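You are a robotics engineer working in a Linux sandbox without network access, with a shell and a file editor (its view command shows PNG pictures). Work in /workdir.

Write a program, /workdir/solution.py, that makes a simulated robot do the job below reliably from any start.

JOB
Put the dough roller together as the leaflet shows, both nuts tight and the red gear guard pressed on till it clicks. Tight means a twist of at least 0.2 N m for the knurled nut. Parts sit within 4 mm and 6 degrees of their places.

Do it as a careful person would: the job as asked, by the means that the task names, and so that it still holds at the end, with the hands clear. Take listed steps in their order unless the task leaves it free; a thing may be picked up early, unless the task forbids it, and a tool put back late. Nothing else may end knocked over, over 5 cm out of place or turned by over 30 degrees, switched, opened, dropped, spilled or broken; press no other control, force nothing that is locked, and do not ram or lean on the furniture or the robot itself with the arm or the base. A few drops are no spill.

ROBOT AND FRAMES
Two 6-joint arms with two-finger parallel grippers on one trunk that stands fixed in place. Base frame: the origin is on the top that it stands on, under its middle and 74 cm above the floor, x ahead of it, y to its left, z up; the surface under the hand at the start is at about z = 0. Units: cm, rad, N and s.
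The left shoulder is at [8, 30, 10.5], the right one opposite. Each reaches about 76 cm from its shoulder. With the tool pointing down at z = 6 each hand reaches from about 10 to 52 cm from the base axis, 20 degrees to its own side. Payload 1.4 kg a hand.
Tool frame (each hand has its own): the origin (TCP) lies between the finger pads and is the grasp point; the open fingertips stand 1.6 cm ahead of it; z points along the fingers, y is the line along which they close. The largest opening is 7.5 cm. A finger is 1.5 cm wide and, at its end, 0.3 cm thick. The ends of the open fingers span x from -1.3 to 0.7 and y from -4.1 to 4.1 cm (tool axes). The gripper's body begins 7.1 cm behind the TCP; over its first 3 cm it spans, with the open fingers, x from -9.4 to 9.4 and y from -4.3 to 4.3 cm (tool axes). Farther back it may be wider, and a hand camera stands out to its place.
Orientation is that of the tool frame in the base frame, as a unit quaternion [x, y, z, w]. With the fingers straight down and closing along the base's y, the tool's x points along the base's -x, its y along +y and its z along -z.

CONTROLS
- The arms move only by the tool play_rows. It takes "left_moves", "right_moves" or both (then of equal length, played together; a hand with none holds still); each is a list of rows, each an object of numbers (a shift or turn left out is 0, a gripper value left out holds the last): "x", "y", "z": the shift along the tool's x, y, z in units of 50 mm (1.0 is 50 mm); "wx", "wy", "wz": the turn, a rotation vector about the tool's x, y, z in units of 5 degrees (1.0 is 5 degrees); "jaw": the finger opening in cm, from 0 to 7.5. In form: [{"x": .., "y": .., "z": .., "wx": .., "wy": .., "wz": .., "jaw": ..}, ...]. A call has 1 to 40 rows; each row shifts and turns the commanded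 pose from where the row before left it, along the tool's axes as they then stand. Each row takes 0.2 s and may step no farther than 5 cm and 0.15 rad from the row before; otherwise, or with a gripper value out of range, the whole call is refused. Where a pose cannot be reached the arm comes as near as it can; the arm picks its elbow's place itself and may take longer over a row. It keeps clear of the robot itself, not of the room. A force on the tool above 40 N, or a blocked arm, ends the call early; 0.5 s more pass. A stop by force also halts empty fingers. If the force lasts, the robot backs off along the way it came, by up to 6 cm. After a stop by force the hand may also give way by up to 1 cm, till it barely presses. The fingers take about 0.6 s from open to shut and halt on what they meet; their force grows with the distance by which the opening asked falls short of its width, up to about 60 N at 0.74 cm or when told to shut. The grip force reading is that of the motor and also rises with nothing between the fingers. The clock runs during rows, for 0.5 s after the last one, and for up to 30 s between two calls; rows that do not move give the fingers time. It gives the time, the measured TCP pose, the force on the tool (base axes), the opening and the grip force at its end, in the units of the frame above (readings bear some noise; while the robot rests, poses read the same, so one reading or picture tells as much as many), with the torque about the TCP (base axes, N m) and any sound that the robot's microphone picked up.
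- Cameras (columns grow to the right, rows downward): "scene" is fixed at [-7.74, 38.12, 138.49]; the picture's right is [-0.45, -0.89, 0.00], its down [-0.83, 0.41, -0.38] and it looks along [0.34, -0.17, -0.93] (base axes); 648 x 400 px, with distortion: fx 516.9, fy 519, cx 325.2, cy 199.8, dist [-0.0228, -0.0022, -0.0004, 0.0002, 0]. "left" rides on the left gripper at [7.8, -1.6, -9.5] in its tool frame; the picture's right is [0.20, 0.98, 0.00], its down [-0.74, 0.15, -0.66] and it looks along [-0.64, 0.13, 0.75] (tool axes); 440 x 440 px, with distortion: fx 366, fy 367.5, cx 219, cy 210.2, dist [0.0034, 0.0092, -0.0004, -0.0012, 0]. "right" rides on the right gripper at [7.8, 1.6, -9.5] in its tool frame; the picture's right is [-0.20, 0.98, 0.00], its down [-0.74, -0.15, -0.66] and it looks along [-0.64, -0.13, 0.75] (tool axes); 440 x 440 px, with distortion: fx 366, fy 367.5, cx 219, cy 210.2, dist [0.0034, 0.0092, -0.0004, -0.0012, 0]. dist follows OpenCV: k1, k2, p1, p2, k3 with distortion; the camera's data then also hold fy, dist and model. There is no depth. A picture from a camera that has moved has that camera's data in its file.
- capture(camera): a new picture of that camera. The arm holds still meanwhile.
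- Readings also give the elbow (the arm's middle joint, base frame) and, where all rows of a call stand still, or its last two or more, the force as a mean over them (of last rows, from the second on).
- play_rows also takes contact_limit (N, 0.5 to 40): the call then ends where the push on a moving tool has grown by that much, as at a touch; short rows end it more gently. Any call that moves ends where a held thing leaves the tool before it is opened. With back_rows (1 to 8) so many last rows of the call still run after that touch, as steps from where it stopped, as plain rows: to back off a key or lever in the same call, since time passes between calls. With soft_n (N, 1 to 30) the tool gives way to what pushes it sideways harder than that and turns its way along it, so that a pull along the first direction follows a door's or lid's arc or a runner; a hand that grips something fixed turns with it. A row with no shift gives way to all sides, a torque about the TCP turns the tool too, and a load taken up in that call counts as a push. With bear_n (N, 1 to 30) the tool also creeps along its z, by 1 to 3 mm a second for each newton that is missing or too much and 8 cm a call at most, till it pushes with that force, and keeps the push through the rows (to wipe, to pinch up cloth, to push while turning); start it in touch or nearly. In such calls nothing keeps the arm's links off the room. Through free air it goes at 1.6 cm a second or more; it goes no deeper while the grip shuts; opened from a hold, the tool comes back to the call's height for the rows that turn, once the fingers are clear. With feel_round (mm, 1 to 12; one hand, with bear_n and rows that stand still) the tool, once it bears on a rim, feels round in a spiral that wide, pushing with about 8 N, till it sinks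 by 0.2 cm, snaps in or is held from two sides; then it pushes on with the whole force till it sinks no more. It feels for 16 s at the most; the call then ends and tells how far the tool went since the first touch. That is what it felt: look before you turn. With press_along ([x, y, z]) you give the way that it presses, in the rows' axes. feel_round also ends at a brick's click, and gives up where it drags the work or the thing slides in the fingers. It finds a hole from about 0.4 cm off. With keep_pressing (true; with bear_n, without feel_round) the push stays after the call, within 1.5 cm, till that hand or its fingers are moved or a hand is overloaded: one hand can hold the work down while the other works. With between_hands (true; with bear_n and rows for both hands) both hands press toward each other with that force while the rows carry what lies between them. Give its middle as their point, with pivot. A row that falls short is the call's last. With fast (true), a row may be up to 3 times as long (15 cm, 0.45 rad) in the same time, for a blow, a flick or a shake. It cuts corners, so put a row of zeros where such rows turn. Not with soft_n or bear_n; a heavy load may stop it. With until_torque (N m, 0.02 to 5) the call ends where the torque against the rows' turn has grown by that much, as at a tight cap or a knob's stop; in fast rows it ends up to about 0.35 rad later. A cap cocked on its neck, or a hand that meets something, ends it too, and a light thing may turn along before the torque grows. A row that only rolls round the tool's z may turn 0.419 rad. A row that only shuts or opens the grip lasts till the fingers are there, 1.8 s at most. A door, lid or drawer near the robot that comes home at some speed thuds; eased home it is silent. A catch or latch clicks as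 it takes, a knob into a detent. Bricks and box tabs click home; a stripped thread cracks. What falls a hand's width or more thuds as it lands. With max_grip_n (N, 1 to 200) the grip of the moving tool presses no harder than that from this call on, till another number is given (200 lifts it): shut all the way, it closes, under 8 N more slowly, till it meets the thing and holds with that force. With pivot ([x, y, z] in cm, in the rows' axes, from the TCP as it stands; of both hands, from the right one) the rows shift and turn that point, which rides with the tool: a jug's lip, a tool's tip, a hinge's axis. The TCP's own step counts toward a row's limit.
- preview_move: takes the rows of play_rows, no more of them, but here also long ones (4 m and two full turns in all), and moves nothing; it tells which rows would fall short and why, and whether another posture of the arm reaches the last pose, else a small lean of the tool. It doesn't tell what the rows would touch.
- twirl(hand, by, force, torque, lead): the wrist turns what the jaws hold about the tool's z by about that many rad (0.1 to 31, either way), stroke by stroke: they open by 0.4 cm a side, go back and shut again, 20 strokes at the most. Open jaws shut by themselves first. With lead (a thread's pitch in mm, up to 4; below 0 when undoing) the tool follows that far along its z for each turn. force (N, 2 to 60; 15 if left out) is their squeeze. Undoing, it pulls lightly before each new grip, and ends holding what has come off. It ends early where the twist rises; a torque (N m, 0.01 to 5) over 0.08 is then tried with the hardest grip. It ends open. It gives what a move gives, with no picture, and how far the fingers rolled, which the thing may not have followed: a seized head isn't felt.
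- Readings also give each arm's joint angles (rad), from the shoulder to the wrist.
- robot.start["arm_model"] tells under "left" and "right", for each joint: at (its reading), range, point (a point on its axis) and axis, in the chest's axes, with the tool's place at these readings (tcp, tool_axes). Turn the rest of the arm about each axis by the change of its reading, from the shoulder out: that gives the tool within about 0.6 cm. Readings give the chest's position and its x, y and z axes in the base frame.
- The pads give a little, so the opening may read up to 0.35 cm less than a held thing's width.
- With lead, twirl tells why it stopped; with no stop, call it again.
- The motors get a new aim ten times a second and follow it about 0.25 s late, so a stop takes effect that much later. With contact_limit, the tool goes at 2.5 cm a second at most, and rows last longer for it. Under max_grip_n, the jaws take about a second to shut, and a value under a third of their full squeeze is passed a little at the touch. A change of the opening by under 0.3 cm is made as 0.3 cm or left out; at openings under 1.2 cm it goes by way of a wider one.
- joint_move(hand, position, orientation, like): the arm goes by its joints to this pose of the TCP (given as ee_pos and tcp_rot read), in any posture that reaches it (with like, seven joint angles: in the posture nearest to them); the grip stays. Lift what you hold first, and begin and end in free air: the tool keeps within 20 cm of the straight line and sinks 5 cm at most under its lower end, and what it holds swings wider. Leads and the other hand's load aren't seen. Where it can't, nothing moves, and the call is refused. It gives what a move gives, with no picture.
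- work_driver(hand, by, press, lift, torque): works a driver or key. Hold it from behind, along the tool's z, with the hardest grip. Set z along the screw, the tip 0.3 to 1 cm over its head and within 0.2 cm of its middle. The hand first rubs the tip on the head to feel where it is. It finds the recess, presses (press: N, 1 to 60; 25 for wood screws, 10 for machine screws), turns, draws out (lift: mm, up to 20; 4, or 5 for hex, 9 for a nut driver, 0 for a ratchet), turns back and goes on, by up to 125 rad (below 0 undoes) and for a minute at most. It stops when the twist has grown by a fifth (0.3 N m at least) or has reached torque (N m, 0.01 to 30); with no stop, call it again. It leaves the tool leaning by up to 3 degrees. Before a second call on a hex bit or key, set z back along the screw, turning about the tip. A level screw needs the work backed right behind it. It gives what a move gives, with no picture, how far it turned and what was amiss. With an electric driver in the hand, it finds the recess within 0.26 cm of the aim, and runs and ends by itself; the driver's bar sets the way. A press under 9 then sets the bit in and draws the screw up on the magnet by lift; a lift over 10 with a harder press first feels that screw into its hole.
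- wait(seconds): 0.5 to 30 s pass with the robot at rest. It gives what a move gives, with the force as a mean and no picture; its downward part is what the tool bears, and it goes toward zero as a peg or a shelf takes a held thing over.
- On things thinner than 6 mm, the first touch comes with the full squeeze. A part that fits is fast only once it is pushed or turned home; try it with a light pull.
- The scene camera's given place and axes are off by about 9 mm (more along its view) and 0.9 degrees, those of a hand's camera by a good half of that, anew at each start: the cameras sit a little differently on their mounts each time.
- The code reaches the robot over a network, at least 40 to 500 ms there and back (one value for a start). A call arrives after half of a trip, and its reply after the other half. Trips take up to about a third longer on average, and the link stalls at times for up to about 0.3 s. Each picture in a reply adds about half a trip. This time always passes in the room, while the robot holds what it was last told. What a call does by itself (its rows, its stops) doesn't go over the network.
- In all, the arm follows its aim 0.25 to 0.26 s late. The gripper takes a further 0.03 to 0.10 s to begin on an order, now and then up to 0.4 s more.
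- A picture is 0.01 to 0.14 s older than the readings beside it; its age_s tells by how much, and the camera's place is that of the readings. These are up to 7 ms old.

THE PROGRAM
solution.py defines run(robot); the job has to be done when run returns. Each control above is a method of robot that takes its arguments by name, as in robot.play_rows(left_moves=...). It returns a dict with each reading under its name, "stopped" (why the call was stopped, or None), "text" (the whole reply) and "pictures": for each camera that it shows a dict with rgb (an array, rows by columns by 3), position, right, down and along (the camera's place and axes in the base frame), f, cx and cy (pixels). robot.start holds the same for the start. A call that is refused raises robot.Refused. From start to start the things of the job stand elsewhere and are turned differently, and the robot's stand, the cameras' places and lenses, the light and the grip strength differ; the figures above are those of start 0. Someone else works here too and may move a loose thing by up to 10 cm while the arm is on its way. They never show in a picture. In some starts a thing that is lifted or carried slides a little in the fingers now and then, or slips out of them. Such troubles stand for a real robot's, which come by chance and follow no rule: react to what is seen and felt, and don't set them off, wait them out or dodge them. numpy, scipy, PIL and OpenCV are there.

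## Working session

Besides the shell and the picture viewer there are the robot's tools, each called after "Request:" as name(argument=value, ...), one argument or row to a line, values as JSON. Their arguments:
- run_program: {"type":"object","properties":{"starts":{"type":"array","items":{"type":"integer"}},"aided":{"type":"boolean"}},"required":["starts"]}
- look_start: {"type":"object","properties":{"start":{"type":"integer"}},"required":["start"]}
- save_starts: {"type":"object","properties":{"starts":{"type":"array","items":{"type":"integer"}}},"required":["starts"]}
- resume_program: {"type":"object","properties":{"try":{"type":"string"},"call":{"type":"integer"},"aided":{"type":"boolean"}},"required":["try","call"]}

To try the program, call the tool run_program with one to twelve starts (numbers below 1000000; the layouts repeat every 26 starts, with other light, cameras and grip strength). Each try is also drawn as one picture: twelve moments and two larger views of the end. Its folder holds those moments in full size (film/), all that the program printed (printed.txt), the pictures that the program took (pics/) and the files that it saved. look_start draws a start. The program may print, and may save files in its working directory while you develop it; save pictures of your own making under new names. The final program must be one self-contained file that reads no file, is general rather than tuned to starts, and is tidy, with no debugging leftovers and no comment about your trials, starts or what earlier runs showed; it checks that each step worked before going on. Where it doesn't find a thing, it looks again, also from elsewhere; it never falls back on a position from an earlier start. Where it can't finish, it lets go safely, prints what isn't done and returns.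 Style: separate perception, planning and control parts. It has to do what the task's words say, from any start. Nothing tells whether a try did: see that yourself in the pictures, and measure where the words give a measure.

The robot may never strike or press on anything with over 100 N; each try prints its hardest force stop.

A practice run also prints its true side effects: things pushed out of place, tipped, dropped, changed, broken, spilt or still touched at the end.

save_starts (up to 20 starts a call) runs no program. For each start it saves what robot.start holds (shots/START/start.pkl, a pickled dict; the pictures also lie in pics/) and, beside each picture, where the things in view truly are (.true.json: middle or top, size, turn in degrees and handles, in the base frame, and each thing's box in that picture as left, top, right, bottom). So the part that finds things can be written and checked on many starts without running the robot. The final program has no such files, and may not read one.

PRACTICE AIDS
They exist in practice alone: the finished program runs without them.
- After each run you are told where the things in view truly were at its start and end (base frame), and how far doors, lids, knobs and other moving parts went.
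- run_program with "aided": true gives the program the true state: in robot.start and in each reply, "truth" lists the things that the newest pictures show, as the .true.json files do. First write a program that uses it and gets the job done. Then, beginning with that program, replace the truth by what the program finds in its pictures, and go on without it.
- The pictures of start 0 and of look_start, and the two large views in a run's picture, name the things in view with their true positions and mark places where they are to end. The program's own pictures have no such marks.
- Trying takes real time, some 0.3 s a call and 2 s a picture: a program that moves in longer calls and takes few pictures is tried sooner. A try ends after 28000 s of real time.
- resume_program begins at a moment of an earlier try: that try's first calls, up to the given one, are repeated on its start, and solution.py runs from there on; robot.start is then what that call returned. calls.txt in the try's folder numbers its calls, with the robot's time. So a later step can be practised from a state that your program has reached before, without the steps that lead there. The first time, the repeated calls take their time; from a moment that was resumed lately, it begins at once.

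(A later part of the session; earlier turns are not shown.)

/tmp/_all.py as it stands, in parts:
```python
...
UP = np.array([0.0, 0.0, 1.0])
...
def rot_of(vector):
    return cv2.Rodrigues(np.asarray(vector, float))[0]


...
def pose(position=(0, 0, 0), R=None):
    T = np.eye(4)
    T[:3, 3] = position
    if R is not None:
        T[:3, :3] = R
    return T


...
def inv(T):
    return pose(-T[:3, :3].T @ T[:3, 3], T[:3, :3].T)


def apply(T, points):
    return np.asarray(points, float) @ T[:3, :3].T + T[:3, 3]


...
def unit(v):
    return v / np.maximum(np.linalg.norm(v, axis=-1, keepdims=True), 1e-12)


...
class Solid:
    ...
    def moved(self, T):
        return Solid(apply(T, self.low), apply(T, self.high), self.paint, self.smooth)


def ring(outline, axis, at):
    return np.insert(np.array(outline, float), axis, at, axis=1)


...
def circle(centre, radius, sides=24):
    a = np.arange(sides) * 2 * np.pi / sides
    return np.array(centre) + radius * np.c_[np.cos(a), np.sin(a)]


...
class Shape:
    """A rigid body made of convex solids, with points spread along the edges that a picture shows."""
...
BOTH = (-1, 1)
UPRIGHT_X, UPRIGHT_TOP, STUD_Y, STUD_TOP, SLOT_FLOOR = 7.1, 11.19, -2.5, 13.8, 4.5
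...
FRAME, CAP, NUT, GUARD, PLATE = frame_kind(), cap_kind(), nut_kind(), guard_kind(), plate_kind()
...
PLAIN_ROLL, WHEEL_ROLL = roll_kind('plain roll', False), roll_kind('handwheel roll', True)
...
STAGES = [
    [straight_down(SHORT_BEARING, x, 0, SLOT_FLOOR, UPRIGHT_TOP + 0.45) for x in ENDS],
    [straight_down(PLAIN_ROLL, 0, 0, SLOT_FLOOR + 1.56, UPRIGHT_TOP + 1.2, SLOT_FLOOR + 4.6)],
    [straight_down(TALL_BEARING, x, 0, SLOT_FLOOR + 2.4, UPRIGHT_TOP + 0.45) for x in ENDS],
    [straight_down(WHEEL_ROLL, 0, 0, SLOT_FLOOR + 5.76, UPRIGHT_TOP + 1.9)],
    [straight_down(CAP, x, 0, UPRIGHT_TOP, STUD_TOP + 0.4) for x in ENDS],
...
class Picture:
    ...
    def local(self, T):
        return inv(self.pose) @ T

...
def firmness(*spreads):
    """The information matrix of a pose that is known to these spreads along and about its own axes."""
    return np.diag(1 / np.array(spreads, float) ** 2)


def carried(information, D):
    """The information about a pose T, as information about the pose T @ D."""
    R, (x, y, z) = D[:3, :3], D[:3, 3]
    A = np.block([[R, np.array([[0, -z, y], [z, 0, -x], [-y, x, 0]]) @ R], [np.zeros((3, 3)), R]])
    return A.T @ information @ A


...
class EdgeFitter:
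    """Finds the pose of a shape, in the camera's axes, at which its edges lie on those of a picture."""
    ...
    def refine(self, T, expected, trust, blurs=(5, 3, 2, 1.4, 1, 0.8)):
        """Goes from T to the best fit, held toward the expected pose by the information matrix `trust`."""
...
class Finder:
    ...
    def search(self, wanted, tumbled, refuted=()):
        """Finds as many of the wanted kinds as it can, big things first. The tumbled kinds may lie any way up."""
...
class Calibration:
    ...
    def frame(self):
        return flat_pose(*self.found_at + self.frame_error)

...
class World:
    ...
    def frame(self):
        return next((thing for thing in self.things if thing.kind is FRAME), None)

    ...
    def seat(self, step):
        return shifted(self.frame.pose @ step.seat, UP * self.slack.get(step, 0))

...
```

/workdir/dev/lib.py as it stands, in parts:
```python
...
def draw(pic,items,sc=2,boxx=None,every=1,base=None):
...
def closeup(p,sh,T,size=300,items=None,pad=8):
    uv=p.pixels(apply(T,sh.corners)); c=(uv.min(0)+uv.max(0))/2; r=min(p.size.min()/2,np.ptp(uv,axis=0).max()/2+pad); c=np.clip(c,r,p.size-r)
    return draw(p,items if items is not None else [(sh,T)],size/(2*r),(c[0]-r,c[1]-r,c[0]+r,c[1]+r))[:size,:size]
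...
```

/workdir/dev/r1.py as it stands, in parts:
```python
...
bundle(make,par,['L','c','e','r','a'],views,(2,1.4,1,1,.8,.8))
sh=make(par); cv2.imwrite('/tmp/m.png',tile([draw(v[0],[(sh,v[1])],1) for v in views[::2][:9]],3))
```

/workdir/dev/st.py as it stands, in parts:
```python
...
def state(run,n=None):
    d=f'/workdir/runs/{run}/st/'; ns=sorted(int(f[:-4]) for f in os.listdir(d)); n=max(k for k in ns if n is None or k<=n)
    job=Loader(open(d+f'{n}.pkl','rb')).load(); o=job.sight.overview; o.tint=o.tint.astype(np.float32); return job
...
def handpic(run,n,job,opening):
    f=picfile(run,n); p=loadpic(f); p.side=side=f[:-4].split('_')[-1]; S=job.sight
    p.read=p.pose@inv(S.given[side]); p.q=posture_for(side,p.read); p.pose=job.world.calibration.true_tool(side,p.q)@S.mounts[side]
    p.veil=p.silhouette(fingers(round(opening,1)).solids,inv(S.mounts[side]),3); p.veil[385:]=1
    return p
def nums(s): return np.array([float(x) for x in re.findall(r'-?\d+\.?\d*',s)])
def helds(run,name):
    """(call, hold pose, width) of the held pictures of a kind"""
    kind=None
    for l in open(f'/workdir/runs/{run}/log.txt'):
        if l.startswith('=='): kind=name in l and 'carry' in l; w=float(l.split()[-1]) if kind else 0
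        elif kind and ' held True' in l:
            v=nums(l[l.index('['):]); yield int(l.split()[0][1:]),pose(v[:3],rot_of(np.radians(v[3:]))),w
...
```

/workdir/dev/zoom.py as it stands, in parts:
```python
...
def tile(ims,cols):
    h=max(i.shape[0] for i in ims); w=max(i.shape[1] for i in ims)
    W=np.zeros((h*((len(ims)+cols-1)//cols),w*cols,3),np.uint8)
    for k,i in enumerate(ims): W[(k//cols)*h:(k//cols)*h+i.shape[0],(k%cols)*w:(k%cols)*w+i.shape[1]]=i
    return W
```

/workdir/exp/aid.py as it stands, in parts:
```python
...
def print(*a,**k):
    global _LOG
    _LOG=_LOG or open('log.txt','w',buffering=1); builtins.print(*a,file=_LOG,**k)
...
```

```bash
cd /workdir && cat src/c_parts.py | cut -c1-170
```

```text
# ======================================================================================
# The things on the table, and the leaflet's steps
# ======================================================================================

BOTH = (-1, 1)
UPRIGHT_X, UPRIGHT_TOP, STUD_Y, STUD_TOP, SLOT_FLOOR = 7.1, 11.19, -2.5, 13.8, 4.5
WING_TOP, PLATE_Y, PLATE_PIN_TOP, BASE_TOP, BLOCK_TOP = 7.39, 6.61, 8.6, 1.4, 2.8
NUT_WIDTH = 2.7
HALF_TURN = pose(R=rot_z(np.pi))
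BASE_CORNERS = np.array([(x, y, BASE_TOP) for x in (-9.89, 12.39) for y in (-8.39, 8.39)])


@dataclass(eq=False)
class Grip:
    """The tool's pose in a part's axes, the part's width there, and how much the grip is disliked."""
    pose: np.ndarray
    width: float
    cost: float


@dataclass(eq=False)
class Kind:
    """`twins` are the turns that leave it looking the same, `usual` the ways it is laid out, `rests` the ways it can lie
    on the bare table, and `behind` is what stands unseen behind it. `turning` holds the grips for setting it upright."""
    name: str
    shape: Shape
    count: int = 1
    twins: list = field(default_factory=lambda: [np.eye(4)])
    rests: list = field(default_factory=lambda: [np.eye(4)])
    grips: list = field(default_factory=list)
    turning: list = field(default_factory=list)
    usual: list = None
    round_about: int = None
    behind: list = field(default_factory=list)

    def __post_init__(self):
        self.usual = self.usual or self.rests[:1]
        self.ways = self.usual + [rest for rest in self.rests if rest is not self.usual[0]]

    def is_upright(self, T):
        return not self.turning or max((T @ twin)[2, 2] for twin in self.twins) > 0.8

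    def period(self, rest):
        """The least turn on the table after which it looks the same, when it lies in this way."""
        if self.round_about is not None and abs(rest[2, self.round_about]) > 0.99:
            return 1e-3
        return np.pi if self.round_about is None and len(self.twins) > 1 and abs(rest[2, 2]) > 0.999 else 2 * np.pi

    def lie_alike(self, T, other):
        shift, turn = distance(*(place @ pose(self.shape.middle) for place in (self.twin_nearest(T, other), other)))
        return shift < 2.0 and turn < 22 * DEG

    def twin_nearest(self, T, other):
        """The pose that looks like T and is turned most like the other pose."""
        if self.round_about is None:
            return max((T @ twin for twin in self.twins), key=lambda t: np.trace(t[:3, :3].T @ other[:3, :3]))
        D = T[:3, :3].T @ other[:3, :3]
        i, j = (self.round_about + 1) % 3, (self.round_about + 2) % 3
        return T @ pose(R=turns(self.round_about, np.arctan2(D[j, i] - D[i, j], D[i, i] + D[j, j])))


def lying(shape, *rotations):
    return [pose((0, 0, -(shape.corners @ R.T)[:, 2].min()), R) for R in rotations]


def grips_at(tip, across, toward, width, cost=0.0, pitches=(0, 10, 20, 30, 40, 46, 51, -10, -20, -30, -36, -41)):
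    """Grips that close along `across` with the fingertips at `tip`, pointing about along `toward`."""
    grips = []
    across, toward = np.array(across, float), np.array(toward, float)
    for s, pitch in itertools.product(BOTH, pitches):
        R = np.c_[np.cross(s * across, toward), s * across, toward] @ rot_y(-pitch * DEG)
        point = np.array(tip) - toward * 0.5 * abs(np.sin(pitch * DEG))
        grips.append(Grip(pose(point - R @ [0.13, 0, FINGERTIP], R), width, cost + (pitch / 20) ** 2 + (pitch < 0) * 0.3))
    return grips


def grips_round(point, across, toward, width, angles=(37.5, 52.5)):
    """Grips that close along `across` with the pads on a point, at these angles from `toward` and its quarter turns."""
    return [Grip(pose(point, np.c_[np.cross(s * across, toward), s * across, toward] @ rot_y((a + quarter) * DEG))
                 @ pose((0, 0, 0.6 - FINGERTIP)), width, 0.8) for s in BOTH for a in angles for quarter in range(0, 360, 90)]


X, Y, Z = np.eye(3)
ON_SIDE, ON_FACE, UPSIDE_DOWN = rot_x(np.pi / 2), rot_y(np.pi / 2), rot_x(np.pi)


PIN_RADIUS = 0.26
PINS = [(x, y, low, high) for x in (-UPRIGHT_X, UPRIGHT_X) for y, low, high in (
    (STUD_Y, UPRIGHT_TOP, STUD_TOP), (-STUD_Y, UPRIGHT_TOP, 12.2), (PLATE_Y, WING_TOP, PLATE_PIN_TOP), (-PLATE_Y, WING_TOP, PLATE_PIN_TOP))]


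def frame_kind():
    solids = [box((-9.89, 12.39), (-8.39, 8.39), (0.16, 1.38), 'blue'), box((9.0, 11.04), (-2.15, 2.15), (1.38, BLOCK_TOP), 'red')]
    for x in (-UPRIGHT_X, UPRIGHT_X):
        xs = (x - 0.776, x + 0.776)
        solids.append(box(xs, (-3.565, 3.565), (1.38, 4.48), 'blue'))
        for s in BOTH:
            wing = [(s * 3.565, 4.07), (s * 3.565, WING_TOP), (s * 8.775, WING_TOP), (s * 8.775, 6.7)]
            solids += [box(xs, (s * 1.338, s * 3.565), (4.48, UPRIGHT_TOP), 'blue'), prism(wing, 0, *xs, 'blue')]
    solids += [rod((x, y), PIN_RADIUS, 2, low, high, 'steel', sides=12) for x, y, low, high in PINS]
    label = ring([(-5.04, -8.03), (5.04, -8.03), (5.04, -6.0), (-5.04, -6.0)], 2, 1.38)
    return Kind('frame', Shape(solids, [label], 0.25))


def bearing_kind(name, height, paint, tips):
    floor, solids = height - 1.44, []
    for xs, half in (((-1.2, -0.89), 1.79), ((-0.89, 0.89), 1.23), ((0.89, 1.2), 1.79)):
        solids.append(box(xs, (-half, half), (0.04, floor), paint))
        for s in BOTH:
            outline = [(0.675, floor), (half, floor), (half, height - 0.03), (0.855, height - 0.03), (0.675, height - 0.36)]
            solids.append(prism(np.array(outline) * [s, 1], 0, *xs, paint))
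    shape = Shape(solids, spacing=0.1)
    grips = [grip for y, z, cost in tips for grip in grips_at((0, y, z), X, -Z, 2.4, cost)]
    grips += [grip for x in (-1.05, 1.05) for grip in grips_at((x, 0, tips[0][1]), Y, -Z, 3.6, 2.0)]
    turning = grips_round((0, 0, min(height / 2, floor - 0.1)), X, -Z, 2.4) + grips_round(shape.middle, Y, -Z, 3.6)
    return Kind(name, shape, 2, [np.eye(4), HALF_TURN], lying(shape, np.eye(3), ON_SIDE, ON_FACE, UPSIDE_DOWN), grips, turning)


def roll_kind(name, wheel):
    solids = [rod((0, 0), 2.0, 0, -5.58, 5.58, 'steel', sides=32), rod((0, 0), 2.2, 0, 9.4, 10.4, 'white'),
              rod((0, 0), 0.6, 0, -11.7 if wheel else -8.6, 9.4, 'steel', sides=16)]
    solids += [rod((0, 0), 2.0, 0, s * 5.58, s * 5.78, 'steel', 1.8, sides=32) for s in BOTH]
    if wheel:
        solids.append(rod((0, 0), 3.92, 0, -12.75, -11.7, 'black', sides=32))
    grips = [grip for x in (0, -1.2, 1.2, -2.4, 2.4) for grip in grips_at((x, 0, -1.0), Y, -Z, 4.0, 0.25 * x * x)]
    twins = [pose(R=rot_x(a * DEG)) for a in (0, 15, -15, 30, -30, 45, -45)]
    shape = Shape(solids)
    return Kind(name, shape, 1, twins, lying(shape, rot_y((4.4 if wheel else -0.7) * DEG)), grips, usual=[pose((0, 0, 4.6))], round_about=0)


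def cap_kind():
    holes = [ring(circle((0, s * STUD_Y), 0.378, 16), 2, z) for s in BOTH for z in (0, 1.2)]
    shape = Shape([box((-0.89, 0.89), (-3.785, 3.785), (0, 1.2), 'steel')], holes, 0.1)
    grips = [grip for y, cost in ((STUD_Y, 0), (-STUD_Y, 0.5)) for grip in grips_at((0, y, 0.2), X, -Z, 1.8, cost)]
    turning = grips_round((0, 2.9, 0.6), X, -Z, 1.8) + grips_round((0, 3.1, 0.6), Z, X, 1.2)
    twins = [turn @ flip for turn in (np.eye(4), HALF_TURN) for flip in (np.eye(4), pose((0, 0, 1.2), UPSIDE_DOWN))]
    return Kind('cap', shape, 2, twins, lying(shape, np.eye(3), ON_FACE, ON_SIDE), grips, turning)


def nut_kind():
    solids = [rod((0, 0), 0.75, 2, 0, 0.62, 'brass'), rod((0, 0), 1.394, 2, 0.62, 1.57, 'brass', sides=32),
              rod((0, 0), 0.837, 2, 1.69, 1.7, 'steel')]
    shape = Shape(solids, [ring(circle((0, 0), 0.327), 2, z) for z in (0, 1.7)], 0.08)
    twins = [pose(R=rot_z(a * DEG)) for a in range(0, 360, 20)]
    rests = lying(shape, np.eye(3), UPSIDE_DOWN, ON_FACE, rot_y(45 * DEG))
    grips = grips_at((0, 0, 0.35), Y, -Z, NUT_WIDTH)[:12] + grips_at((0, 0, 0.75), Y, -Z, NUT_WIDTH, 1.0, (47, 52))[:2]
    return Kind('nut', shape, 2, twins, rests, grips, grips_round((0, 0, 1.05), Y, -Z, NUT_WIDTH)[:8], round_about=2)


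def guard_kind():
    shape = Shape([box((0.99, 1.23), (-2.77, 2.77), (0, 11.88), 'red'), box((-1.23, 1.23), (-2.77, 2.77), (11.64, 11.88), 'red')]
                  + [box((-1.23, 1.23), (s * 2.53, s * 2.77), (0, 11.88), 'red') for s in BOTH])
    grips = [grip for x, z, cost in ((0.2, 9.6, 0), (0.6, 10.4, 0.5), (0.2, 8.0, 0.5), (0.9, 10.8, 1.2), (0.7, 8.8, 0.8), (-0.3, 10.4, 0.8))
             for grip in grips_at((x, 0, z), Y, -Z, 5.6, cost, range(-70, 50, 10))]
    grips += [grip for s in BOTH for y, z, cost in ((2.2, 10.4, 2.0), (1.9, 10.9, 3.6))
              for grip in grips_at((0, s * y, z), X, -Z, 2.5, cost, range(-30, 70, 10))]
    turning = [grip for z in (1.8, 6.0, 10.0) for grip in grips_round((0.2, 0, z), Y, -Z, 5.6, range(0, 90, 15))]
    turning += [grip for s in BOTH for grip in grips_round((0, s * 2.3, 11.2), X, -Z, 2.5, range(0, 90, 15))]
    rests = lying(shape, np.eye(3), ON_FACE, ON_FACE.T, ON_SIDE, ON_SIDE.T, UPSIDE_DOWN)
    return Kind('guard', shape, 1, rests=rests, grips=grips, turning=turning)


def plate_kind():
    holes = [ring(circle((s * UPRIGHT_X, 0), 0.39, 16), 2, 0.48) for s in BOTH]
    shape = Shape([box((-8, 8), (-2.5, 2.5), (0.02, 0.48), 'white')]
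                  + [box((s * 5.41, s * 5.78), (-2.5, 2.5), (0.48, 1.68), 'white') for s in BOTH], holes)
    grips = [grip for x in (0, -1.5, 1.5) for grip in grips_at((x, 0, 0.04), Y, -Z, 5.0, 0.6 + 0.3 * x * x)]
    grips += [grip for s in BOTH for y in (0, -1.0, 1.0, -2.0, 2.0)
              for grip in grips_at((s * 5.6, y, 0.68), X, -Z, 0.4, 0.3 * y * y, (0, 10, 20, 27, 32, 36, 40, -10, -20))]
    grips += [grip for s in BOTH for y in (-2.3, 2.3) for grip in grips_at((s * 5.6, y, 0.68), X, -Z, 0.4, 2.0, (34, 37, 40, 43))]
    usual = lying(shape, np.eye(3), rot_x(15 * DEG), rot_y(7 * DEG)) + [pose(1.2 * UP)]
    return Kind('plate', shape, 2, [np.eye(4), HALF_TURN], usual[:1], grips, usual=usual)


def roll_rest_kind():
    solids = [box((-8.5, 8.5), (-6, 6), (0, 0.4), 'brown')]
    for x, y in itertools.product((-6.9, 6.9), (-4.5, 4.5)):
        solids.append(box((x - 0.5, x + 0.5), (y - 1.2, y + 1.2), (0.4, 4.0), 'brown'))
        solids += [box((x - 0.5, x + 0.5), (y + s * 0.7, y + s * 1.2), (4.0, 4.8), 'brown') for s in BOTH]
    return Kind('roll rest', Shape(solids, spacing=0.3), twins=[np.eye(4), HALF_TURN])


def plate_rest_kind():
    solids = [box((s * 3.5, s * 4.5), (-7.2, 7.2), (0, 1.2), 'brown') for s in BOTH] + [box((-3.5, 3.5), (-0.5, 0.5), (0, 0.8), 'brown')]
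    return Kind('plate rest', Shape(solids, spacing=0.3), twins=[np.eye(4), HALF_TURN])


def leaflet_kind():
    sheet = prism([(0, 0), (0.6, 0), (13.6, 26.5), (13, 26.7)], 0, -21, 21, 'steel')
    prop = prism([(8, 15), (19.5, 0), (8, 0)], 0, -19, 19, 'steel')
    return Kind('leaflet', Shape([sheet], spacing=0.6), behind=[prop, box((-150, 150), (19, 40), (0, 150), 'wall')])


FRAME, CAP, NUT, GUARD, PLATE = frame_kind(), cap_kind(), nut_kind(), guard_kind(), plate_kind()
SHORT_BEARING = bearing_kind('short bearing', 2.4, 'brass', [(0, 0.22, 0), (1.2, 0.9, 1.0), (-1.2, 0.9, 1.0), (1.5, 0.9, 2.0), (-1.5, 0.9, 2.0)])
TALL_BEARING = bearing_kind('tall bearing', 4.2, 'black', [(0, 1.7, 0)])
PLAIN_ROLL, WHEEL_ROLL = roll_kind('plain roll', False), roll_kind('handwheel roll', True)
ROLL_REST, PLATE_REST, LEAFLET = roll_rest_kind(), plate_rest_kind(), leaflet_kind()
ROLLING_PIN = Kind('rolling pin', Shape([rod((0, 2.75), 2.75, 0, -13, 13, 'wood'), rod((0, 2.75), 1.3, 0, -21, 21, 'wood')], spacing=0.5),
                   twins=[np.eye(4), HALF_TURN])
SMALL_PARTS = [CAP, TALL_BEARING, SHORT_BEARING, NUT]
BY_SIZE = [[LEAFLET], [FRAME], [WHEEL_ROLL, PLAIN_ROLL, PLATE], [GUARD], [ROLL_REST], [PLATE_REST], [ROLLING_PIN], SMALL_PARTS]


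@dataclass(eq=False)
class Step:
    """A part's place in the frame's axes. `way` holds the shifts from that place, in their order, through which the
    part comes to it; at the last one it is still free. `catch` is how far above its place a thread or clip stops it,
    and `glides` how far above it the part may be let go, to slide home by itself."""
    kind: Kind
    seat: np.ndarray
    way: list
    catch: float = 0.0
    glides: float = 0.0

    @property
    def legs(self):
        return list(zip(self.way, self.way[1:] + [np.r_[self.way[-1][:2], self.catch]]))


def straight_down(kind, x, y, z, *levels, **more):
    return Step(kind, pose((x, y, z)), [UP * (level - z) for level in levels], **more)


# The steps in the leaflet's order; those within one list may come in either order.
ENDS = (-UPRIGHT_X, UPRIGHT_X)
STAGES = [
    [straight_down(SHORT_BEARING, x, 0, SLOT_FLOOR, UPRIGHT_TOP + 0.45) for x in ENDS],
    [straight_down(PLAIN_ROLL, 0, 0, SLOT_FLOOR + 1.56, UPRIGHT_TOP + 1.2, SLOT_FLOOR + 4.6)],
    [straight_down(TALL_BEARING, x, 0, SLOT_FLOOR + 2.4, UPRIGHT_TOP + 0.45) for x in ENDS],
    [straight_down(WHEEL_ROLL, 0, 0, SLOT_FLOOR + 5.76, UPRIGHT_TOP + 1.9)],
    [straight_down(CAP, x, 0, UPRIGHT_TOP, STUD_TOP + 0.4) for x in ENDS],
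    [straight_down(NUT, x, STUD_Y, UPRIGHT_TOP + 1.2, STUD_TOP + 0.4, catch=0.6) for x in ENDS],
    [Step(GUARD, pose((10.15, 0, BASE_TOP)), [np.array([2.0, 0, 2.3]), np.array([0.35, 0, 2.3])], catch=0.6)],
    [straight_down(PLATE, 0, s * PLATE_Y, WING_TOP + 0.2, PLATE_PIN_TOP + 0.7, glides=0.25) for s in BOTH]]


@dataclass(eq=False)
class Thing:
    """Something on the table. `exact` tells that a hand's camera has measured it since it last moved."""
    kind: Kind
    pose: np.ndarray
    exact: bool = False

    @property
    def middle(self):
        return apply(self.pose, self.kind.shape.middle)

    @property
    def lowest(self):
        return apply(self.pose, self.kind.shape.corners)[:, 2].min()

    @property
    def extent(self):
        """The corners of the box around it."""
        return apply(self.pose, list(itertools.product(*zip(self.kind.shape.low, self.kind.shape.high))))

    @property
    def bulk(self):
        """The solids to keep clear of."""
        return [solid.moved(self.pose) for solid in self.kind.shape.solids + self.kind.behind]
```

```bash
cd /workdir && cat src/e_calibration.py src/f_world.py
```

```text
# ======================================================================================
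# Perception: where the hands truly are
# ======================================================================================

@dataclass(eq=False)
class View:
    """The frame's pose in the tool's axes at some joint readings. `place` is where the frame stood, if it may have moved since."""
    side: str
    posture: np.ndarray
    seen: np.ndarray
    weight: np.ndarray
    place: np.ndarray = None


class Calibration:
    """Learns each arm's joint offsets and the shift of its foot from its camera's views of the frame."""

    SPREAD = np.r_[np.array([0.6, 0.7, 0.5, 2.0, 1.3, 2.6]) * DEG, 0.45, 0.3, 0.12]
    FRAME_SPREAD = np.array([0.3, 0.3, 1.5 * DEG])
    TOOL_SAG = pose((-0.12, 0.0, -0.15))
    PIVOT = pose((0, 0, 8))
    SLOP = np.diag(np.r_[[0.06] * 3, [0.1 * DEG] * 3] ** 2)

    def __init__(self):
        self.errors = {side: np.zeros(9) for side in SIDES}
        self.start_over(np.eye(4))

    def start_over(self, frame):
        """Begins anew from the pose at which the frame has been found."""
        self.found_at, self.frame_error, self.views = np.array([*frame[:2, 3], yaw_of(frame)]), np.zeros(3), []

    def true_tool(self, side, q, errors=None):
        errors = self.errors[side] if errors is None else errors
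        return pose(errors[6:]) @ tool_at(side, q + errors[:6]) @ self.TOOL_SAG

    def posture(self, side, T):
        """The joint readings at which the tool truly has this pose (or these poses)."""
        errors = self.errors[side]
        return posture_for(side, pose(-errors[6:]) @ T @ inv(self.TOOL_SAG)) - errors[:6]

    def doubt_frame(self):
        """The frame may have been pushed: the views so far still tell about the arms, but new ones are to find its place."""
        for view in self.recent:
            view.place = self.frame
        self.found_at, self.frame_error = self.found_at + self.frame_error, np.zeros(3)

    def is_sound(self, side):
        return sum(view.side == side for view in self.views) >= 3 and len(self.recent) >= 2

    @property
    def recent(self):
        return [view for view in self.views if view.place is None]

    @property
    def frame(self):
        return flat_pose(*self.found_at + self.frame_error)

    def add(self, side, q, seen, information):
        """Takes in the frame's pose in the tool's axes, as seen at the joint readings q. Of many views from
        nearly one posture, only the newest counts."""
        spread = np.linalg.inv(carried(information, self.PIVOT) + np.eye(6)) + self.SLOP
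        self.views = [view for view in self.views if view.side != side or np.abs(view.posture - q).max() > 4 * DEG]
        self.views.append(View(side, q, seen @ self.PIVOT, np.linalg.cholesky(np.linalg.inv(spread)).T))
        self.solve()

    def solve(self):
        sides, postures, seen, weights = (np.array([getattr(view, name) for view in self.views])
                                          for name in ('side', 'posture', 'seen', 'weight'))
        recent = np.array([view.place is None for view in self.views])
        from_frame = np.array([np.eye(4) if view.place is None else inv(view.place @ self.PIVOT) for view in self.views])

        def misfit(x):
            tools = np.zeros_like(seen)
            for side, errors in zip(SIDES, x[:18].reshape(2, 9) * self.SPREAD):
                tools[sides == side] = self.true_tool(side, postures[sides == side], errors)
            from_frame[recent] = inv(flat_pose(*self.found_at + x[18:] * self.FRAME_SPREAD) @ self.PIVOT)
            D = from_frame @ tools @ seen
            steps = np.c_[D[:, :3, 3], Rotation.from_matrix(D[:, :3, :3]).as_rotvec()]
            return np.r_[np.einsum('nij,nj->ni', weights, steps).ravel(), x]

        x = np.r_[np.concatenate([self.errors[side] / self.SPREAD for side in SIDES]), self.frame_error / self.FRAME_SPREAD]
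        for loss in ('linear', 'soft_l1'):
            x = least_squares(misfit, x, loss=loss, f_scale=2.5, max_nfev=10).x
        self.errors = dict(zip(SIDES, x[:18].reshape(2, 9) * self.SPREAD))
        self.frame_error = x[18:] * self.FRAME_SPREAD


# ======================================================================================
# What is known
# ======================================================================================

class Setback(Exception):
    """Something did not work out; the job takes stock and tries again in another way."""


class Lost(Setback):
    """A part is no longer where it was; the job takes stock and goes after it."""


@dataclass(eq=False)
class Hold:
    """A thing between the fingers, and its pose in the tool's axes. `bias` is by how much it seems to be off a place on
    the frame when it is truly there."""
    thing: Thing
    pose: np.ndarray
    width: float
    bias: np.ndarray = field(default_factory=lambda: np.zeros(3))


class World:
    """What is known about the robot and the things around it. `seated` tells which thing each step has put on the frame,
    `slack` how far those that are not yet fast stand above their seats, `strayed` where a part of a kind was lost,
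    and `spots` where the bare table is within reach."""

    def __init__(self):
        self.calibration = Calibration()
        self.things, self.seated, self.slack, self.strayed = [], {}, {}, {}
        self.postures, self.openings, self.holds = {}, {}, dict.fromkeys(SIDES)
        self.outline, self.spots, self.setbacks = None, None, 0

    def dice(self, seed=0):
        """Random numbers for planning, which come out differently after each setback."""
        return np.random.default_rng([seed, self.setbacks])

    @property
    def frame(self):
        return next((thing for thing in self.things if thing.kind is FRAME), None)

    def tool(self, side):
        return self.calibration.true_tool(side, self.postures[side])

    def leeway(self, side, postures):
        """The leeway of joints that read like this, whether their stops are met as they read or as they truly stand."""
        return np.minimum(leeway(postures), leeway(postures + self.calibration.errors[side][:6]) + 0.03)

    def seat(self, step):
        return shifted(self.frame.pose @ step.seat, UP * self.slack.get(step, 0))

    def is_done(self, step):
        return step in self.seated and step not in self.slack

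    def open_steps(self, kind):
        return [step for stage in STAGES for step in stage if step.kind is kind and step not in self.seated]

    def due_before(self, kind):
        """The parts that are yet to go on the frame before those of a kind do, as they will sit there."""
        earlier = itertools.takewhile(lambda stage: stage[0].kind is not kind, STAGES)
        return [Thing(step.kind, self.seat(step)) for stage in earlier for step in stage if step not in self.seated]

    def is_held(self, thing):
        return any(hold and hold.thing is thing for hold in self.holds.values())

    def is_on_base(self, thing):
        """Whether a part has fallen on the frame's base."""
        over = self.frame and depth_within(apply(self.frame.pose, BASE_CORNERS)[:, :2], thing.middle) > 0
        return bool(over and thing.kind.grips and thing.lowest < BASE_TOP + 0.8)

    def loose(self, kind=None):
        """The things of a kind, or the parts of any kind, that are not yet on the frame."""
        return [thing for thing in self.things
                if (thing.kind is kind if kind else thing.kind.grips) and thing not in self.seated.values()]

    def missing(self):
        return [kind for group in BY_SIZE for kind in group for _ in range(kind.count - sum(t.kind is kind for t in self.things))]

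    def add(self, kind, T):
        self.things.append(Thing(kind, T))
        if kind is FRAME:
            self.calibration.start_over(T)
            self.refresh()

    def set_in(self, step, thing):
        self.seated[step] = thing
        if step.kind is NUT:
            self.slack[step] = step.catch

    def unseat(self, step):
        self.slack.pop(step, None)
        return self.seated.pop(step)

    def lose(self, thing):
        self.things.remove(thing)
        self.strayed[thing.kind] = thing.middle

    def drop(self, side):
        """Takes it that the held thing has fallen straight down, until a picture tells better."""
        thing, self.holds[side] = self.holds[side].thing, None
        thing.pose, thing.exact = shifted(thing.pose, -UP * thing.lowest), False
        thing.pose = shifted(thing.pose, UP * BASE_TOP * self.is_on_base(thing))
        self.strayed[thing.kind] = thing.middle

    def refresh(self):
        """Lets the frame follow the calibration, the seated parts the frame and the held ones their hands."""
        if self.frame:
            self.frame.pose = self.calibration.frame
            for step, thing in self.seated.items():
                thing.pose = self.seat(step)
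        for side, hold in self.holds.items():
            if hold:
                hold.thing.pose = self.tool(side) @ hold.pose
```

```bash
cd /workdir/dev && cat > nuts.py <<'E'
import re,sys,glob
for d in sorted(sum((glob.glob(f'/workdir/runs/{r}_start*') for r in sys.argv[1:]),[])):
    try: L=open(d+'/log.txt').read().split('\n')
    except: continue
    i=0
    while i<len(L):
        if L[i].startswith('==') and 'carry nut' in L[i] and 'final' in L[i]:
            j=i+1; offs=[]; taps=0; res='?'; call=0
            while j<len(L) and not L[j].startswith('==') and not L[j].startswith('SAVED'):
                if ' held ' in L[j]: call=int(L[j].split()[0][1:])
                if 'off z13.0' in L[j]: offs.append((call,L[j]))
                if ' tap' in L[j]: taps+=1
                if 'off_seat' in L[j]: res=L[j].strip()
                if 'Setback' in L[j]: res=L[j]
                j+=1
            if offs:
                c,o=offs[-1]; print(d.split('/')[-1],c,L[i].split()[5],'taps',taps,re.search(r'\[.*?\]',o).group(0),re.search(r'frame \S+',o).group(0),res[:45])
        i+=1
E
python nuts.py 035 036 037 038
```

```text
035_start43 345 left taps 2 [0.09 0.   0.08] frame 0.67/595 off_seat [ 0.1 -0.   0.6 -0.   0.9]
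035_start43 442 left taps 2 [ 0.01 -0.05  0.13] frame 0.67/317 off_seat [ 0.  -0.1  0.6 -0.   1. ]
035_start48 261 left taps 2 [-0.01  0.05  0.06] frame 0.71/316 off_seat [ 0.1 -0.1  0.6  0.   0.1]
035_start48 355 left taps 2 [-0.09 -0.04  0.38] frame 0.68/255 off_seat [-0.  -0.   0.6  0.   0.6]
035_start51 256 left taps 2 [-0.06  0.08  0.03] frame 0.64/184 off_seat [0.  0.1 0.6 0.  0.3]
035_start51 339 left taps 1 [-0.07  0.1   0.1 ] frame 0.65/461 off_seat [ 0.   0.1  0.5 -0.   0.5]
035_start52 277 left taps 2 [-0.02  0.    0.33] frame 0.59/285 off_seat [ 0.  -0.   0.6 -0.   0. ]
035_start52 392 left taps 1 [0.03 0.04 0.04] frame 0.71/159 off_seat [-0.  -0.1  0.5 -0.   0.1]
035_start68 223 left taps 3 [0.1  0.12 0.12] frame 0.68/305 off_seat [ 0.  -0.1  0.6 -0.   0. ]
035_start68 327 left taps 1 [ 0.04  0.04 -0.  ] frame 0.77/200 off_seat [ 0.  -0.   0.6 -0.   0.2]
035_start75 370 right taps 1 [-0.02 -0.12  0.09] frame 0.00/0 off_seat [-0.1 -0.1  0.6 -0.   0.4]
035_start75 524 right taps 2 [0.15 0.41 0.23] frame 0.00/0 off_seat [-0.1  0.   0.6 -0.   0.3]
035_start76 336 left taps 5 [ 0.12 -0.17 -0.01] frame 0.60/10 off_seat [-0.  -0.1  0.5  0.   0.7]
035_start76 440 left taps 2 [0.07 0.05 0.01] frame 0.67/577 off_seat [0.1 0.  0.6 0.  0.9]
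035_start83 309 left taps 2 [-0.1   0.34  0.22] frame 0.65/45 off_seat [-0.1 -0.1  0.6  0.   0.2]
035_start83 469 left taps 3 [0.29 0.58 0.12] frame 0.77/11 off_seat [-0.1 -0.1  0.6 -0.   0.1]
036_start101 351 right taps 1 [-0.1   0.08  0.11] frame 0.42/32 off_seat [-0.3  0.1  0.6 -0.   0.3]
036_start101 503 right taps 3 [-0.08  0.45  0.27] frame 0.00/0 off_seat [-0.1 -0.1  0.6 -0.   0.1]
036_start102 323 left taps 15 [ 0.05 -0.15 -0.05] frame 0.65/10 off_seat [-0.  -0.   0.6 -0.   0.1]
036_start102 430 left taps 3 [-0.07 -0.06  0.09] frame 0.46/157 off_seat [ 0.1 -0.   0.6  0.   0.9]
036_start109 528 left taps 6 [0.04 0.47 0.04] frame 0.79/17 off_seat [-0.2 -0.   0.5  0.   0.3]
036_start109 712 left taps 3 [0.13 0.38 0.11] frame 0.00/0 off_seat [ 0.2  0.   0.7 -0.   1.3]
036_start55 325 left taps 1 [-0.12  0.11  0.04] frame 0.57/163 off_seat [ 0.1  0.1  0.6 -0.   0.3]
036_start55 420 left taps 1 [-0.02  0.    0.26] frame 0.67/388 off_seat [-0.  -0.1  0.5  0.   0.4]
036_start61 267 right taps 3 [ 0.24 -0.44 -1.29] frame 0.67/49 off_seat [-0.1 -0.   0.6 -0.   0.1]
036_start61 369 right taps 2 [ 0.05 -0.11  0.17] frame 0.71/46 off_seat [-0.1  0.   0.6 -0.   0.3]
036_start69 270 left taps 3 [-0.03  0.11  0.2 ] frame 0.68/149 off_seat [0.1 0.  0.6 0.  0.3]
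036_start69 363 left taps 2 [-0.01 -0.02  0.02] frame 0.60/195 off_seat [-0.  -0.   0.6 -0.   0.4]
036_start73 433 left taps 1 [-0.   -0.09 -0.06] frame 0.65/325 off_seat [-0.2 -0.2  0.4 -0.   0.9]
036_start73 525 left taps 1 [-0.02 -0.02  0.17] frame 0.73/145 off_seat [ 0.1 -0.   0.6  0.   0.4]
036_start79 245 left taps 1 [-0.07  0.07  0.03] frame 0.63/195 off_seat [0.1 0.1 0.6 0.  0.3]
036_start79 342 left taps 2 [-0.01  0.05 -0.05] frame 0.68/283 off_seat [ 0.  -0.   0.5 -0.   0.3]
036_start86 238 left taps 1 [-0.04 -0.35  0.24] frame 0.45/119 off_seat [ 0.1 -0.1  0.6  0.   1.3]
036_start86 329 left taps 1 [0.04 0.02 0.05] frame 0.68/151 off_seat [-0.1 -0.   0.6 -0.   0.7]
037_start214 555 left taps 2 [ 0.03 -0.01  0.06] frame 0.72/506 off_seat [-0.1  0.2  0.6 -0.   0.2]
037_start214 640 left taps 1 [ 0.06 -0.04  0.01] frame 0.67/592 off_seat [0.  0.1 0.5 0.  0.3]
037_start218 483 left taps 2 [0.07 0.04 0.3 ] frame 0.65/261 off_seat [ 0.  -0.1  0.6 -0.   0.2]
037_start218 577 left taps 2 [-0.04  0.01  0.03] frame 0.73/218 off_seat [ 0.  -0.1  0.5  0.   0.4]
037_start219 380 left taps 1 [-0.05 -0.01  0.06] frame 0.69/247 off_seat [ 0.1 -0.   0.5  0.   0.9]
037_start219 490 left taps 1 [-0.05  0.    0.01] frame 0.67/331 off_seat [-0.1  0.   0.6  0.   0. ]
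037_start220 393 left taps 6 [0.23 0.06 0.14] frame 0.73/119 off_seat [ 0.1  0.1  0.5 -0.   0.4]
037_start220 510 left taps 3 [-0.64  0.27  0.41] frame 0.67/184 Setback: the nut is not to be seen on the fra
037_start222 484 right taps 3 [-0.1  -0.05 -0.06] frame 0.74/29 off_seat [-0.1  0.   0.6 -0.   0.5]
037_start222 580 left taps 2 [-0.09 -0.    0.14] frame 0.69/419 off_seat [-0.1  0.2  0.6 -0.   0.2]
037_start227 406 left taps 3 [-0.01  0.25  0.14] frame 0.00/0 off_seat [-0.1 -0.1  0.6  0.   0.3]
038_start127 299 right taps 1 [-0.19  0.02  0.02] frame 0.34/24 off_seat [-0.1 -0.1  0.6 -0.   0.5]
038_start127 447 right taps 2 [0.01 0.47 0.26] frame 0.00/0 off_seat [-0.2 -0.1  0.1 -0.   2.3]
038_start135 347 left taps 1 [-0.15 -0.63  0.41] frame 0.58/12 Setback: the nut is not to be seen on the fra
038_start135 389 left taps 6 [0.1  0.46 0.22] frame 0.00/0 off_seat [-0.1 -0.1  0.7 -0.   0.1]
038_start56 263 left taps 2 [ 0.08 -0.03  0.15] frame 0.62/234 off_seat [ 0.1 -0.2  0.6  0.   0.9]
038_start56 359 left taps 2 [-0.3  -0.34  0.18] frame 0.65/178 off_seat [ 0.1  0.1  0.7 -0.   0.3]
038_start59 243 right taps 1 [-0.01 -0.01  0.06] frame 0.65/294 off_seat [-0.1 -0.2  0.6  0.   0.9]
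038_start59 338 right taps 1 [0.1  0.15 0.01] frame 0.62/302 off_seat [ 0.  -0.1  0.5  0.   0.4]
038_start63 279 left taps 1 [-0.07 -0.02  0.08] frame 0.65/176 off_seat [-0.1  0.   0.5 -0.   0.5]
038_start63 372 left taps 1 [-0.06  0.03  0.1 ] frame 0.65/267 off_seat [-0.1  0.   0.6 -0.   0.3]
038_start64 270 left taps 2 [0.01 0.03 0.22] frame 0.69/330 off_seat [0.  0.  0.5 0.  0.4]
038_start64 391 left taps 2 [-0.09  0.09  0.23] frame 0.60/230 off_seat [0.  0.1 0.5 0.  0.4]
038_start71 298 left taps 1 [ 0.15 -0.19 -0.05] frame 0.67/36 off_seat [-0.1 -0.   0.6  0.   0.2]
038_start71 437 left taps 3 [0.02 0.09 0.29] frame 0.00/0 off_seat [-0.2  0.2  0.7  0.   1. ]
038_start72 439 right taps 1 [-0.01 -0.05  0.13] frame 0.66/226 off_seat [0.1 0.1 0.6 0.  0.3]
038_start72 542 right taps 6 [-0.21 -0.02  0.2 ] frame 0.72/392 off_seat [ 0.1 -0.   0.6 -0.   0.4]
```

```bash
cd /workdir/dev && cat > comp.py <<'E'
from st import *
import subprocess
def comp(steps,spacing=0.25):
    solids=list(FRAME.shape.solids); marks=[]
    for s in steps:
        solids+=[x.moved(s.seat) for x in s.kind.shape.solids if x.paint!='white']
        if s.kind is CAP: marks+=[apply(s.seat,ring(circle((0,k*STUD_Y),0.378,16),2,1.2)) for k in BOTH]
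    return Shape(solids,marks,spacing)
t=time.time()
C1=comp(STAGES[4]); C2=comp(STAGES[4]+STAGES[3]); C3=comp(STAGES[4]+STAGES[3]+STAGES[1]); print(time.time()-t)
rows=subprocess.run('python nuts.py 035 036 037 038',shell=True,capture_output=True,text=True).stdout.strip().split('\n')
ims=[]; E=[]
for r in rows:
    run,n=r.split()[:2]; n=int(n); cnt=int(re.search(r'frame \S+/(\d+)',r).group(1))
    if cnt>150 and 'Setback' not in r: continue
    job=state(run,n); W=job.world
    L=[l for l in open(f'/workdir/runs/{run}/log.txt') if l.startswith(f'  #{n} held')][-1]; v=nums(L[L.index('['):]); H=pose(v[:3],rot_of(np.radians(v[3:])))
    p=handpic(run,n,job,2.55); side=p.side
    nut=p.pose@inv(job.sight.mounts[side])@H
    T=p.local(W.frame.pose); out=[]
    loc=(inv(W.frame.pose)@nut)[:3,3]; step=min(STAGES[5],key=lambda s:abs(s.seat[0,3]-loc[0]))
    off=lambda F:((inv(p.pose@F)@nut)[:3,3]-step.seat[:3,3]-UP*0.6).round(2)
    s=f'{run:13s} {n} {off(T)}'
    e=[off(T)]
    for C,inc in((C1,(CAP,)),(C2,(CAP,WHEEL_ROLL)),(C3,(CAP,WHEEL_ROLL,PLAIN_ROLL))):
        screens=[(NUT.shape,p.local(nut))]+[(th.kind.shape,p.local(th.pose)) for st_,th in W.seated.items() if st_.kind not in inc]
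        f=EdgeFitter(p,C,screens)
        tr=carried(firmness(0.4,0.4,0.4,0.01,0.01,0.01),inv(step.seat))
        fit=f.refine(T,T,tr); s+=f' | {off(fit.pose)} {fit.support:.2f}/{fit.count}'; e.append(off(fit.pose))
        if C is C2: ims.append(draw(p,[(C,fit.pose,screens)],1))
    print(s,'FAIL' if 'Setback' in r else '')
    if 'Setback' not in r: E.append(e)
E=np.array(E); print(np.median(E,0)); print(np.percentile(np.abs(E-np.median(E,0)),85,axis=0))
cv2.imwrite('/tmp/m.png',tile([i[:300] for i in ims[:16]],4))
E
python comp.py
```

```text
1.361414909362793
035_start75   370 [-0.03 -0.13  0.09] | [ 0.03 -0.22 -0.03] 0.70/74 | [-0.11  0.85  0.66] 0.46/183 | [-0.11  0.85  0.66] 0.46/183 
035_start75   524 [0.15 0.41 0.23] | [0.2  0.43 0.18] 0.68/135 | [0.09 0.36 0.01] 0.42/273 | [0.09 0.36 0.01] 0.42/273 
035_start76   336 [ 0.14 -0.19 -0.01] | [ 0.05 -0.2  -0.11] 0.71/64 | [0.02 0.52 0.61] 0.56/223 | [0.01 0.46 0.5 ] 0.48/244 
035_start83   309 [0.2  0.38 0.08] | [0.06 0.36 0.11] 0.73/133 | [0.05 0.23 0.  ] 0.61/248 | [0.05 0.24 0.01] 0.60/258 
035_start83   469 [0.3  0.58 0.11] | [0.37 0.64 0.1 ] 0.65/146 | [0.29 0.63 0.01] 0.59/298 | [0.29 0.63 0.01] 0.59/298 
036_start101  351 [-0.09  0.08  0.11] | [-0.02  0.02  0.06] 0.61/145 | [-0.02  0.29  0.08] 0.44/306 | [-0.02  0.29  0.08] 0.44/306 
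036_start101  503 [-0.08  0.44  0.27] | [-0.03  0.4   0.15] 0.68/99 | [-0.03  0.53  0.09] 0.39/196 | [-0.03  0.53  0.09] 0.39/196 
036_start102  323 [ 0.07 -0.17 -0.05] | [-0.04 -0.03 -0.01] 0.70/68 | [-0.04  0.24  0.24] 0.56/207 | [-0.04  0.24  0.23] 0.52/222 
036_start109  528 [-0.02  0.38  0.04] | [0.08 0.34 0.01] 0.58/128 | [ 0.09  0.16 -0.  ] 0.59/178 | [ 0.09  0.16 -0.  ] 0.59/178 
036_start109  712 [0.13 0.38 0.12] | [0.2  0.39 0.07] 0.60/127 | [0.23 0.46 0.09] 0.48/231 | [0.23 0.46 0.09] 0.48/231 
036_start61   267 [ 0.05 -0.06  0.02] | [-0.04 -0.14 -0.1 ] 0.66/141 | [-0.1   0.08  0.07] 0.66/276 | [-0.1   0.08  0.07] 0.63/293 
036_start61   369 [-0.14 -0.06  0.11] | [ 0.03 -0.04  0.12] 0.75/108 | [0.04 0.37 0.62] 0.51/352 | [0.04 0.36 0.6 ] 0.51/353 
036_start69   270 [-0.1   0.17  0.27] | [0.03 0.09 0.18] 0.69/229 | [-0.03 -0.27  0.58] 0.43/523 | [0.04 0.03 0.21] 0.51/591 
036_start73   525 [0.06 0.05 0.21] | [-0.04  0.02  0.14] 0.72/269 | [-0.02 -0.03  0.14] 0.72/345 | [-0.02 -0.03  0.14] 0.72/345 
036_start86   238 [-0.01 -0.42  0.26] | [ 0.04  0.   -0.06] 0.61/112 | [-0.06 -0.06 -0.05] 0.53/269 | [-0.05 -0.06 -0.05] 0.52/270 
037_start220  393 [ 0.15 -0.03  0.14] | [ 0.21 -0.    0.12] 0.72/239 | [ 0.12 -0.03  0.08] 0.70/362 | [ 0.12 -0.03  0.08] 0.70/362 
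037_start220  510 [-0.58  0.27  0.58] | [-0.61  0.28  0.42] 0.65/331 | [-0.73  0.24  0.4 ] 0.60/501 | [-0.73  0.24  0.4 ] 0.60/501 FAIL
037_start222  484 [-0.08 -0.03 -0.06] | [-0.09 -0.01 -0.05] 0.70/92 | [0.07 0.14 0.03] 0.53/302 | [0.07 0.14 0.03] 0.53/305 
037_start227  406 [-0.08  0.23  0.13] | [-0.16  0.36  0.05] 0.59/150 | [ 0.09  0.02 -0.07] 0.42/211 | [ 0.09  0.02 -0.07] 0.42/211 
038_start127  299 [-0.19  0.02  0.02] | [0.05 0.1  0.04] 0.61/161 | [0.05 0.2  0.01] 0.53/307 | [0.05 0.2  0.01] 0.53/307 
038_start127  447 [0.01 0.47 0.26] | [-0.08  0.4   0.14] 0.66/101 | [-0.08  0.47  0.04] 0.58/192 | [-0.08  0.47  0.04] 0.58/192 
038_start135  347 [-0.15 -0.63  0.41] | [-0.17 -0.77  0.37] 0.65/105 | [-0.18 -0.32  0.52] 0.51/189 | [-0.18 -0.32  0.52] 0.51/189 FAIL
038_start135  389 [0.06 0.45 0.21] | [0.   0.38 0.17] 0.72/106 | [ 0.04 -0.12 -0.21] 0.54/194 | [ 0.04 -0.13 -0.19] 0.54/199 
038_start71   298 [ 0.15 -0.18 -0.05] | [-0.06 -0.05 -0.02] 0.65/152 | [-0.02 -0.09 -0.07] 0.60/234 | [-0.02 -0.09 -0.07] 0.60/234 
038_start71   437 [0.02 0.09 0.29] | [0.03 0.26 0.05] 0.57/157 | [0.09 0.26 0.04] 0.45/270 | [0.09 0.26 0.04] 0.45/270 
[[0.02 0.08 0.11]
 [0.03 0.09 0.06]
 [0.04 0.23 0.04]
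 [0.04 0.24 0.04]]
[[0.151 0.367 0.16 ]
 [0.17  0.31  0.12 ]
 [0.134 0.341 0.453]
 [0.134 0.321 0.218]]
```

```bash
cd /workdir/dev && cat > _t.py <<'E'
from st import *
ims=[]
for run,n in (('038_start135',389),('038_start127',447),('038_start127',299),('035_start83',469),('038_start71',437),('036_start101',351)):
    job=state(run,n); W=job.world
    L=[l for l in open(f'/workdir/runs/{run}/log.txt') if l.startswith(f'  #{n} held')][-1]; v=nums(L[L.index('['):]); H=pose(v[:3],rot_of(np.radians(v[3:])))
    p=handpic(run,n,job,2.55); T=inv(job.sight.mounts[p.side])@H
    eye=inv(T)[:3,3]-[0,0,1]; 
    f=EdgeFitter(p,NUT.shape); fit=f.refine(T,T,carried(firmness(2,2,2,.1,.1,.1),H),(2,1.4,1,.8))
    print(run,n,v,'elev',np.degrees(np.arcsin(unit(eye)[2])).round(),'dist',np.linalg.norm(eye).round(2),'free',np.linalg.norm(inv(fit.pose)[:3,3]-[0,0,1]).round(2),fit.support.round(2))
    p.rgb=np.clip(p.rgb*1.6,0,255).astype(np.uint8)
    ims+=[closeup(p,NUT.shape,T,390,[]),closeup(p,NUT.shape,T,390)]
cv2.imwrite('/tmp/m.png',tile([i[::-1,::-1] for i in ims],4))
E
python _t.py
```

```text
038_start135 389 [  0.98  -0.06   1.72 169.63   0.32 -58.54] elev 17.0 dist 13.67 free 13.59 0.63
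038_start127 447 [  1.08   0.09   1.26 169.88   0.12 -58.86] elev 14.0 dist 11.86 free 11.85 0.62
038_start127 299 [  0.54  -0.01   1.84 173.1    0.08 -48.65] elev 21.0 dist 12.54 free 12.37 0.62
035_start83 469 [   1.15   -0.03    1.42 -164.34    0.09   73.1 ] elev 4.0 dist 13.88 free 13.81 0.61
038_start71 437 [  1.17   0.06   1.8  159.61   0.41 -82.06] elev 2.0 dist 13.64 free 13.63 0.6
036_start101 351 [  0.76   0.02   1.96 173.03   0.08 -48.93] elev 23.0 dist 12.62 free 12.64 0.68
```

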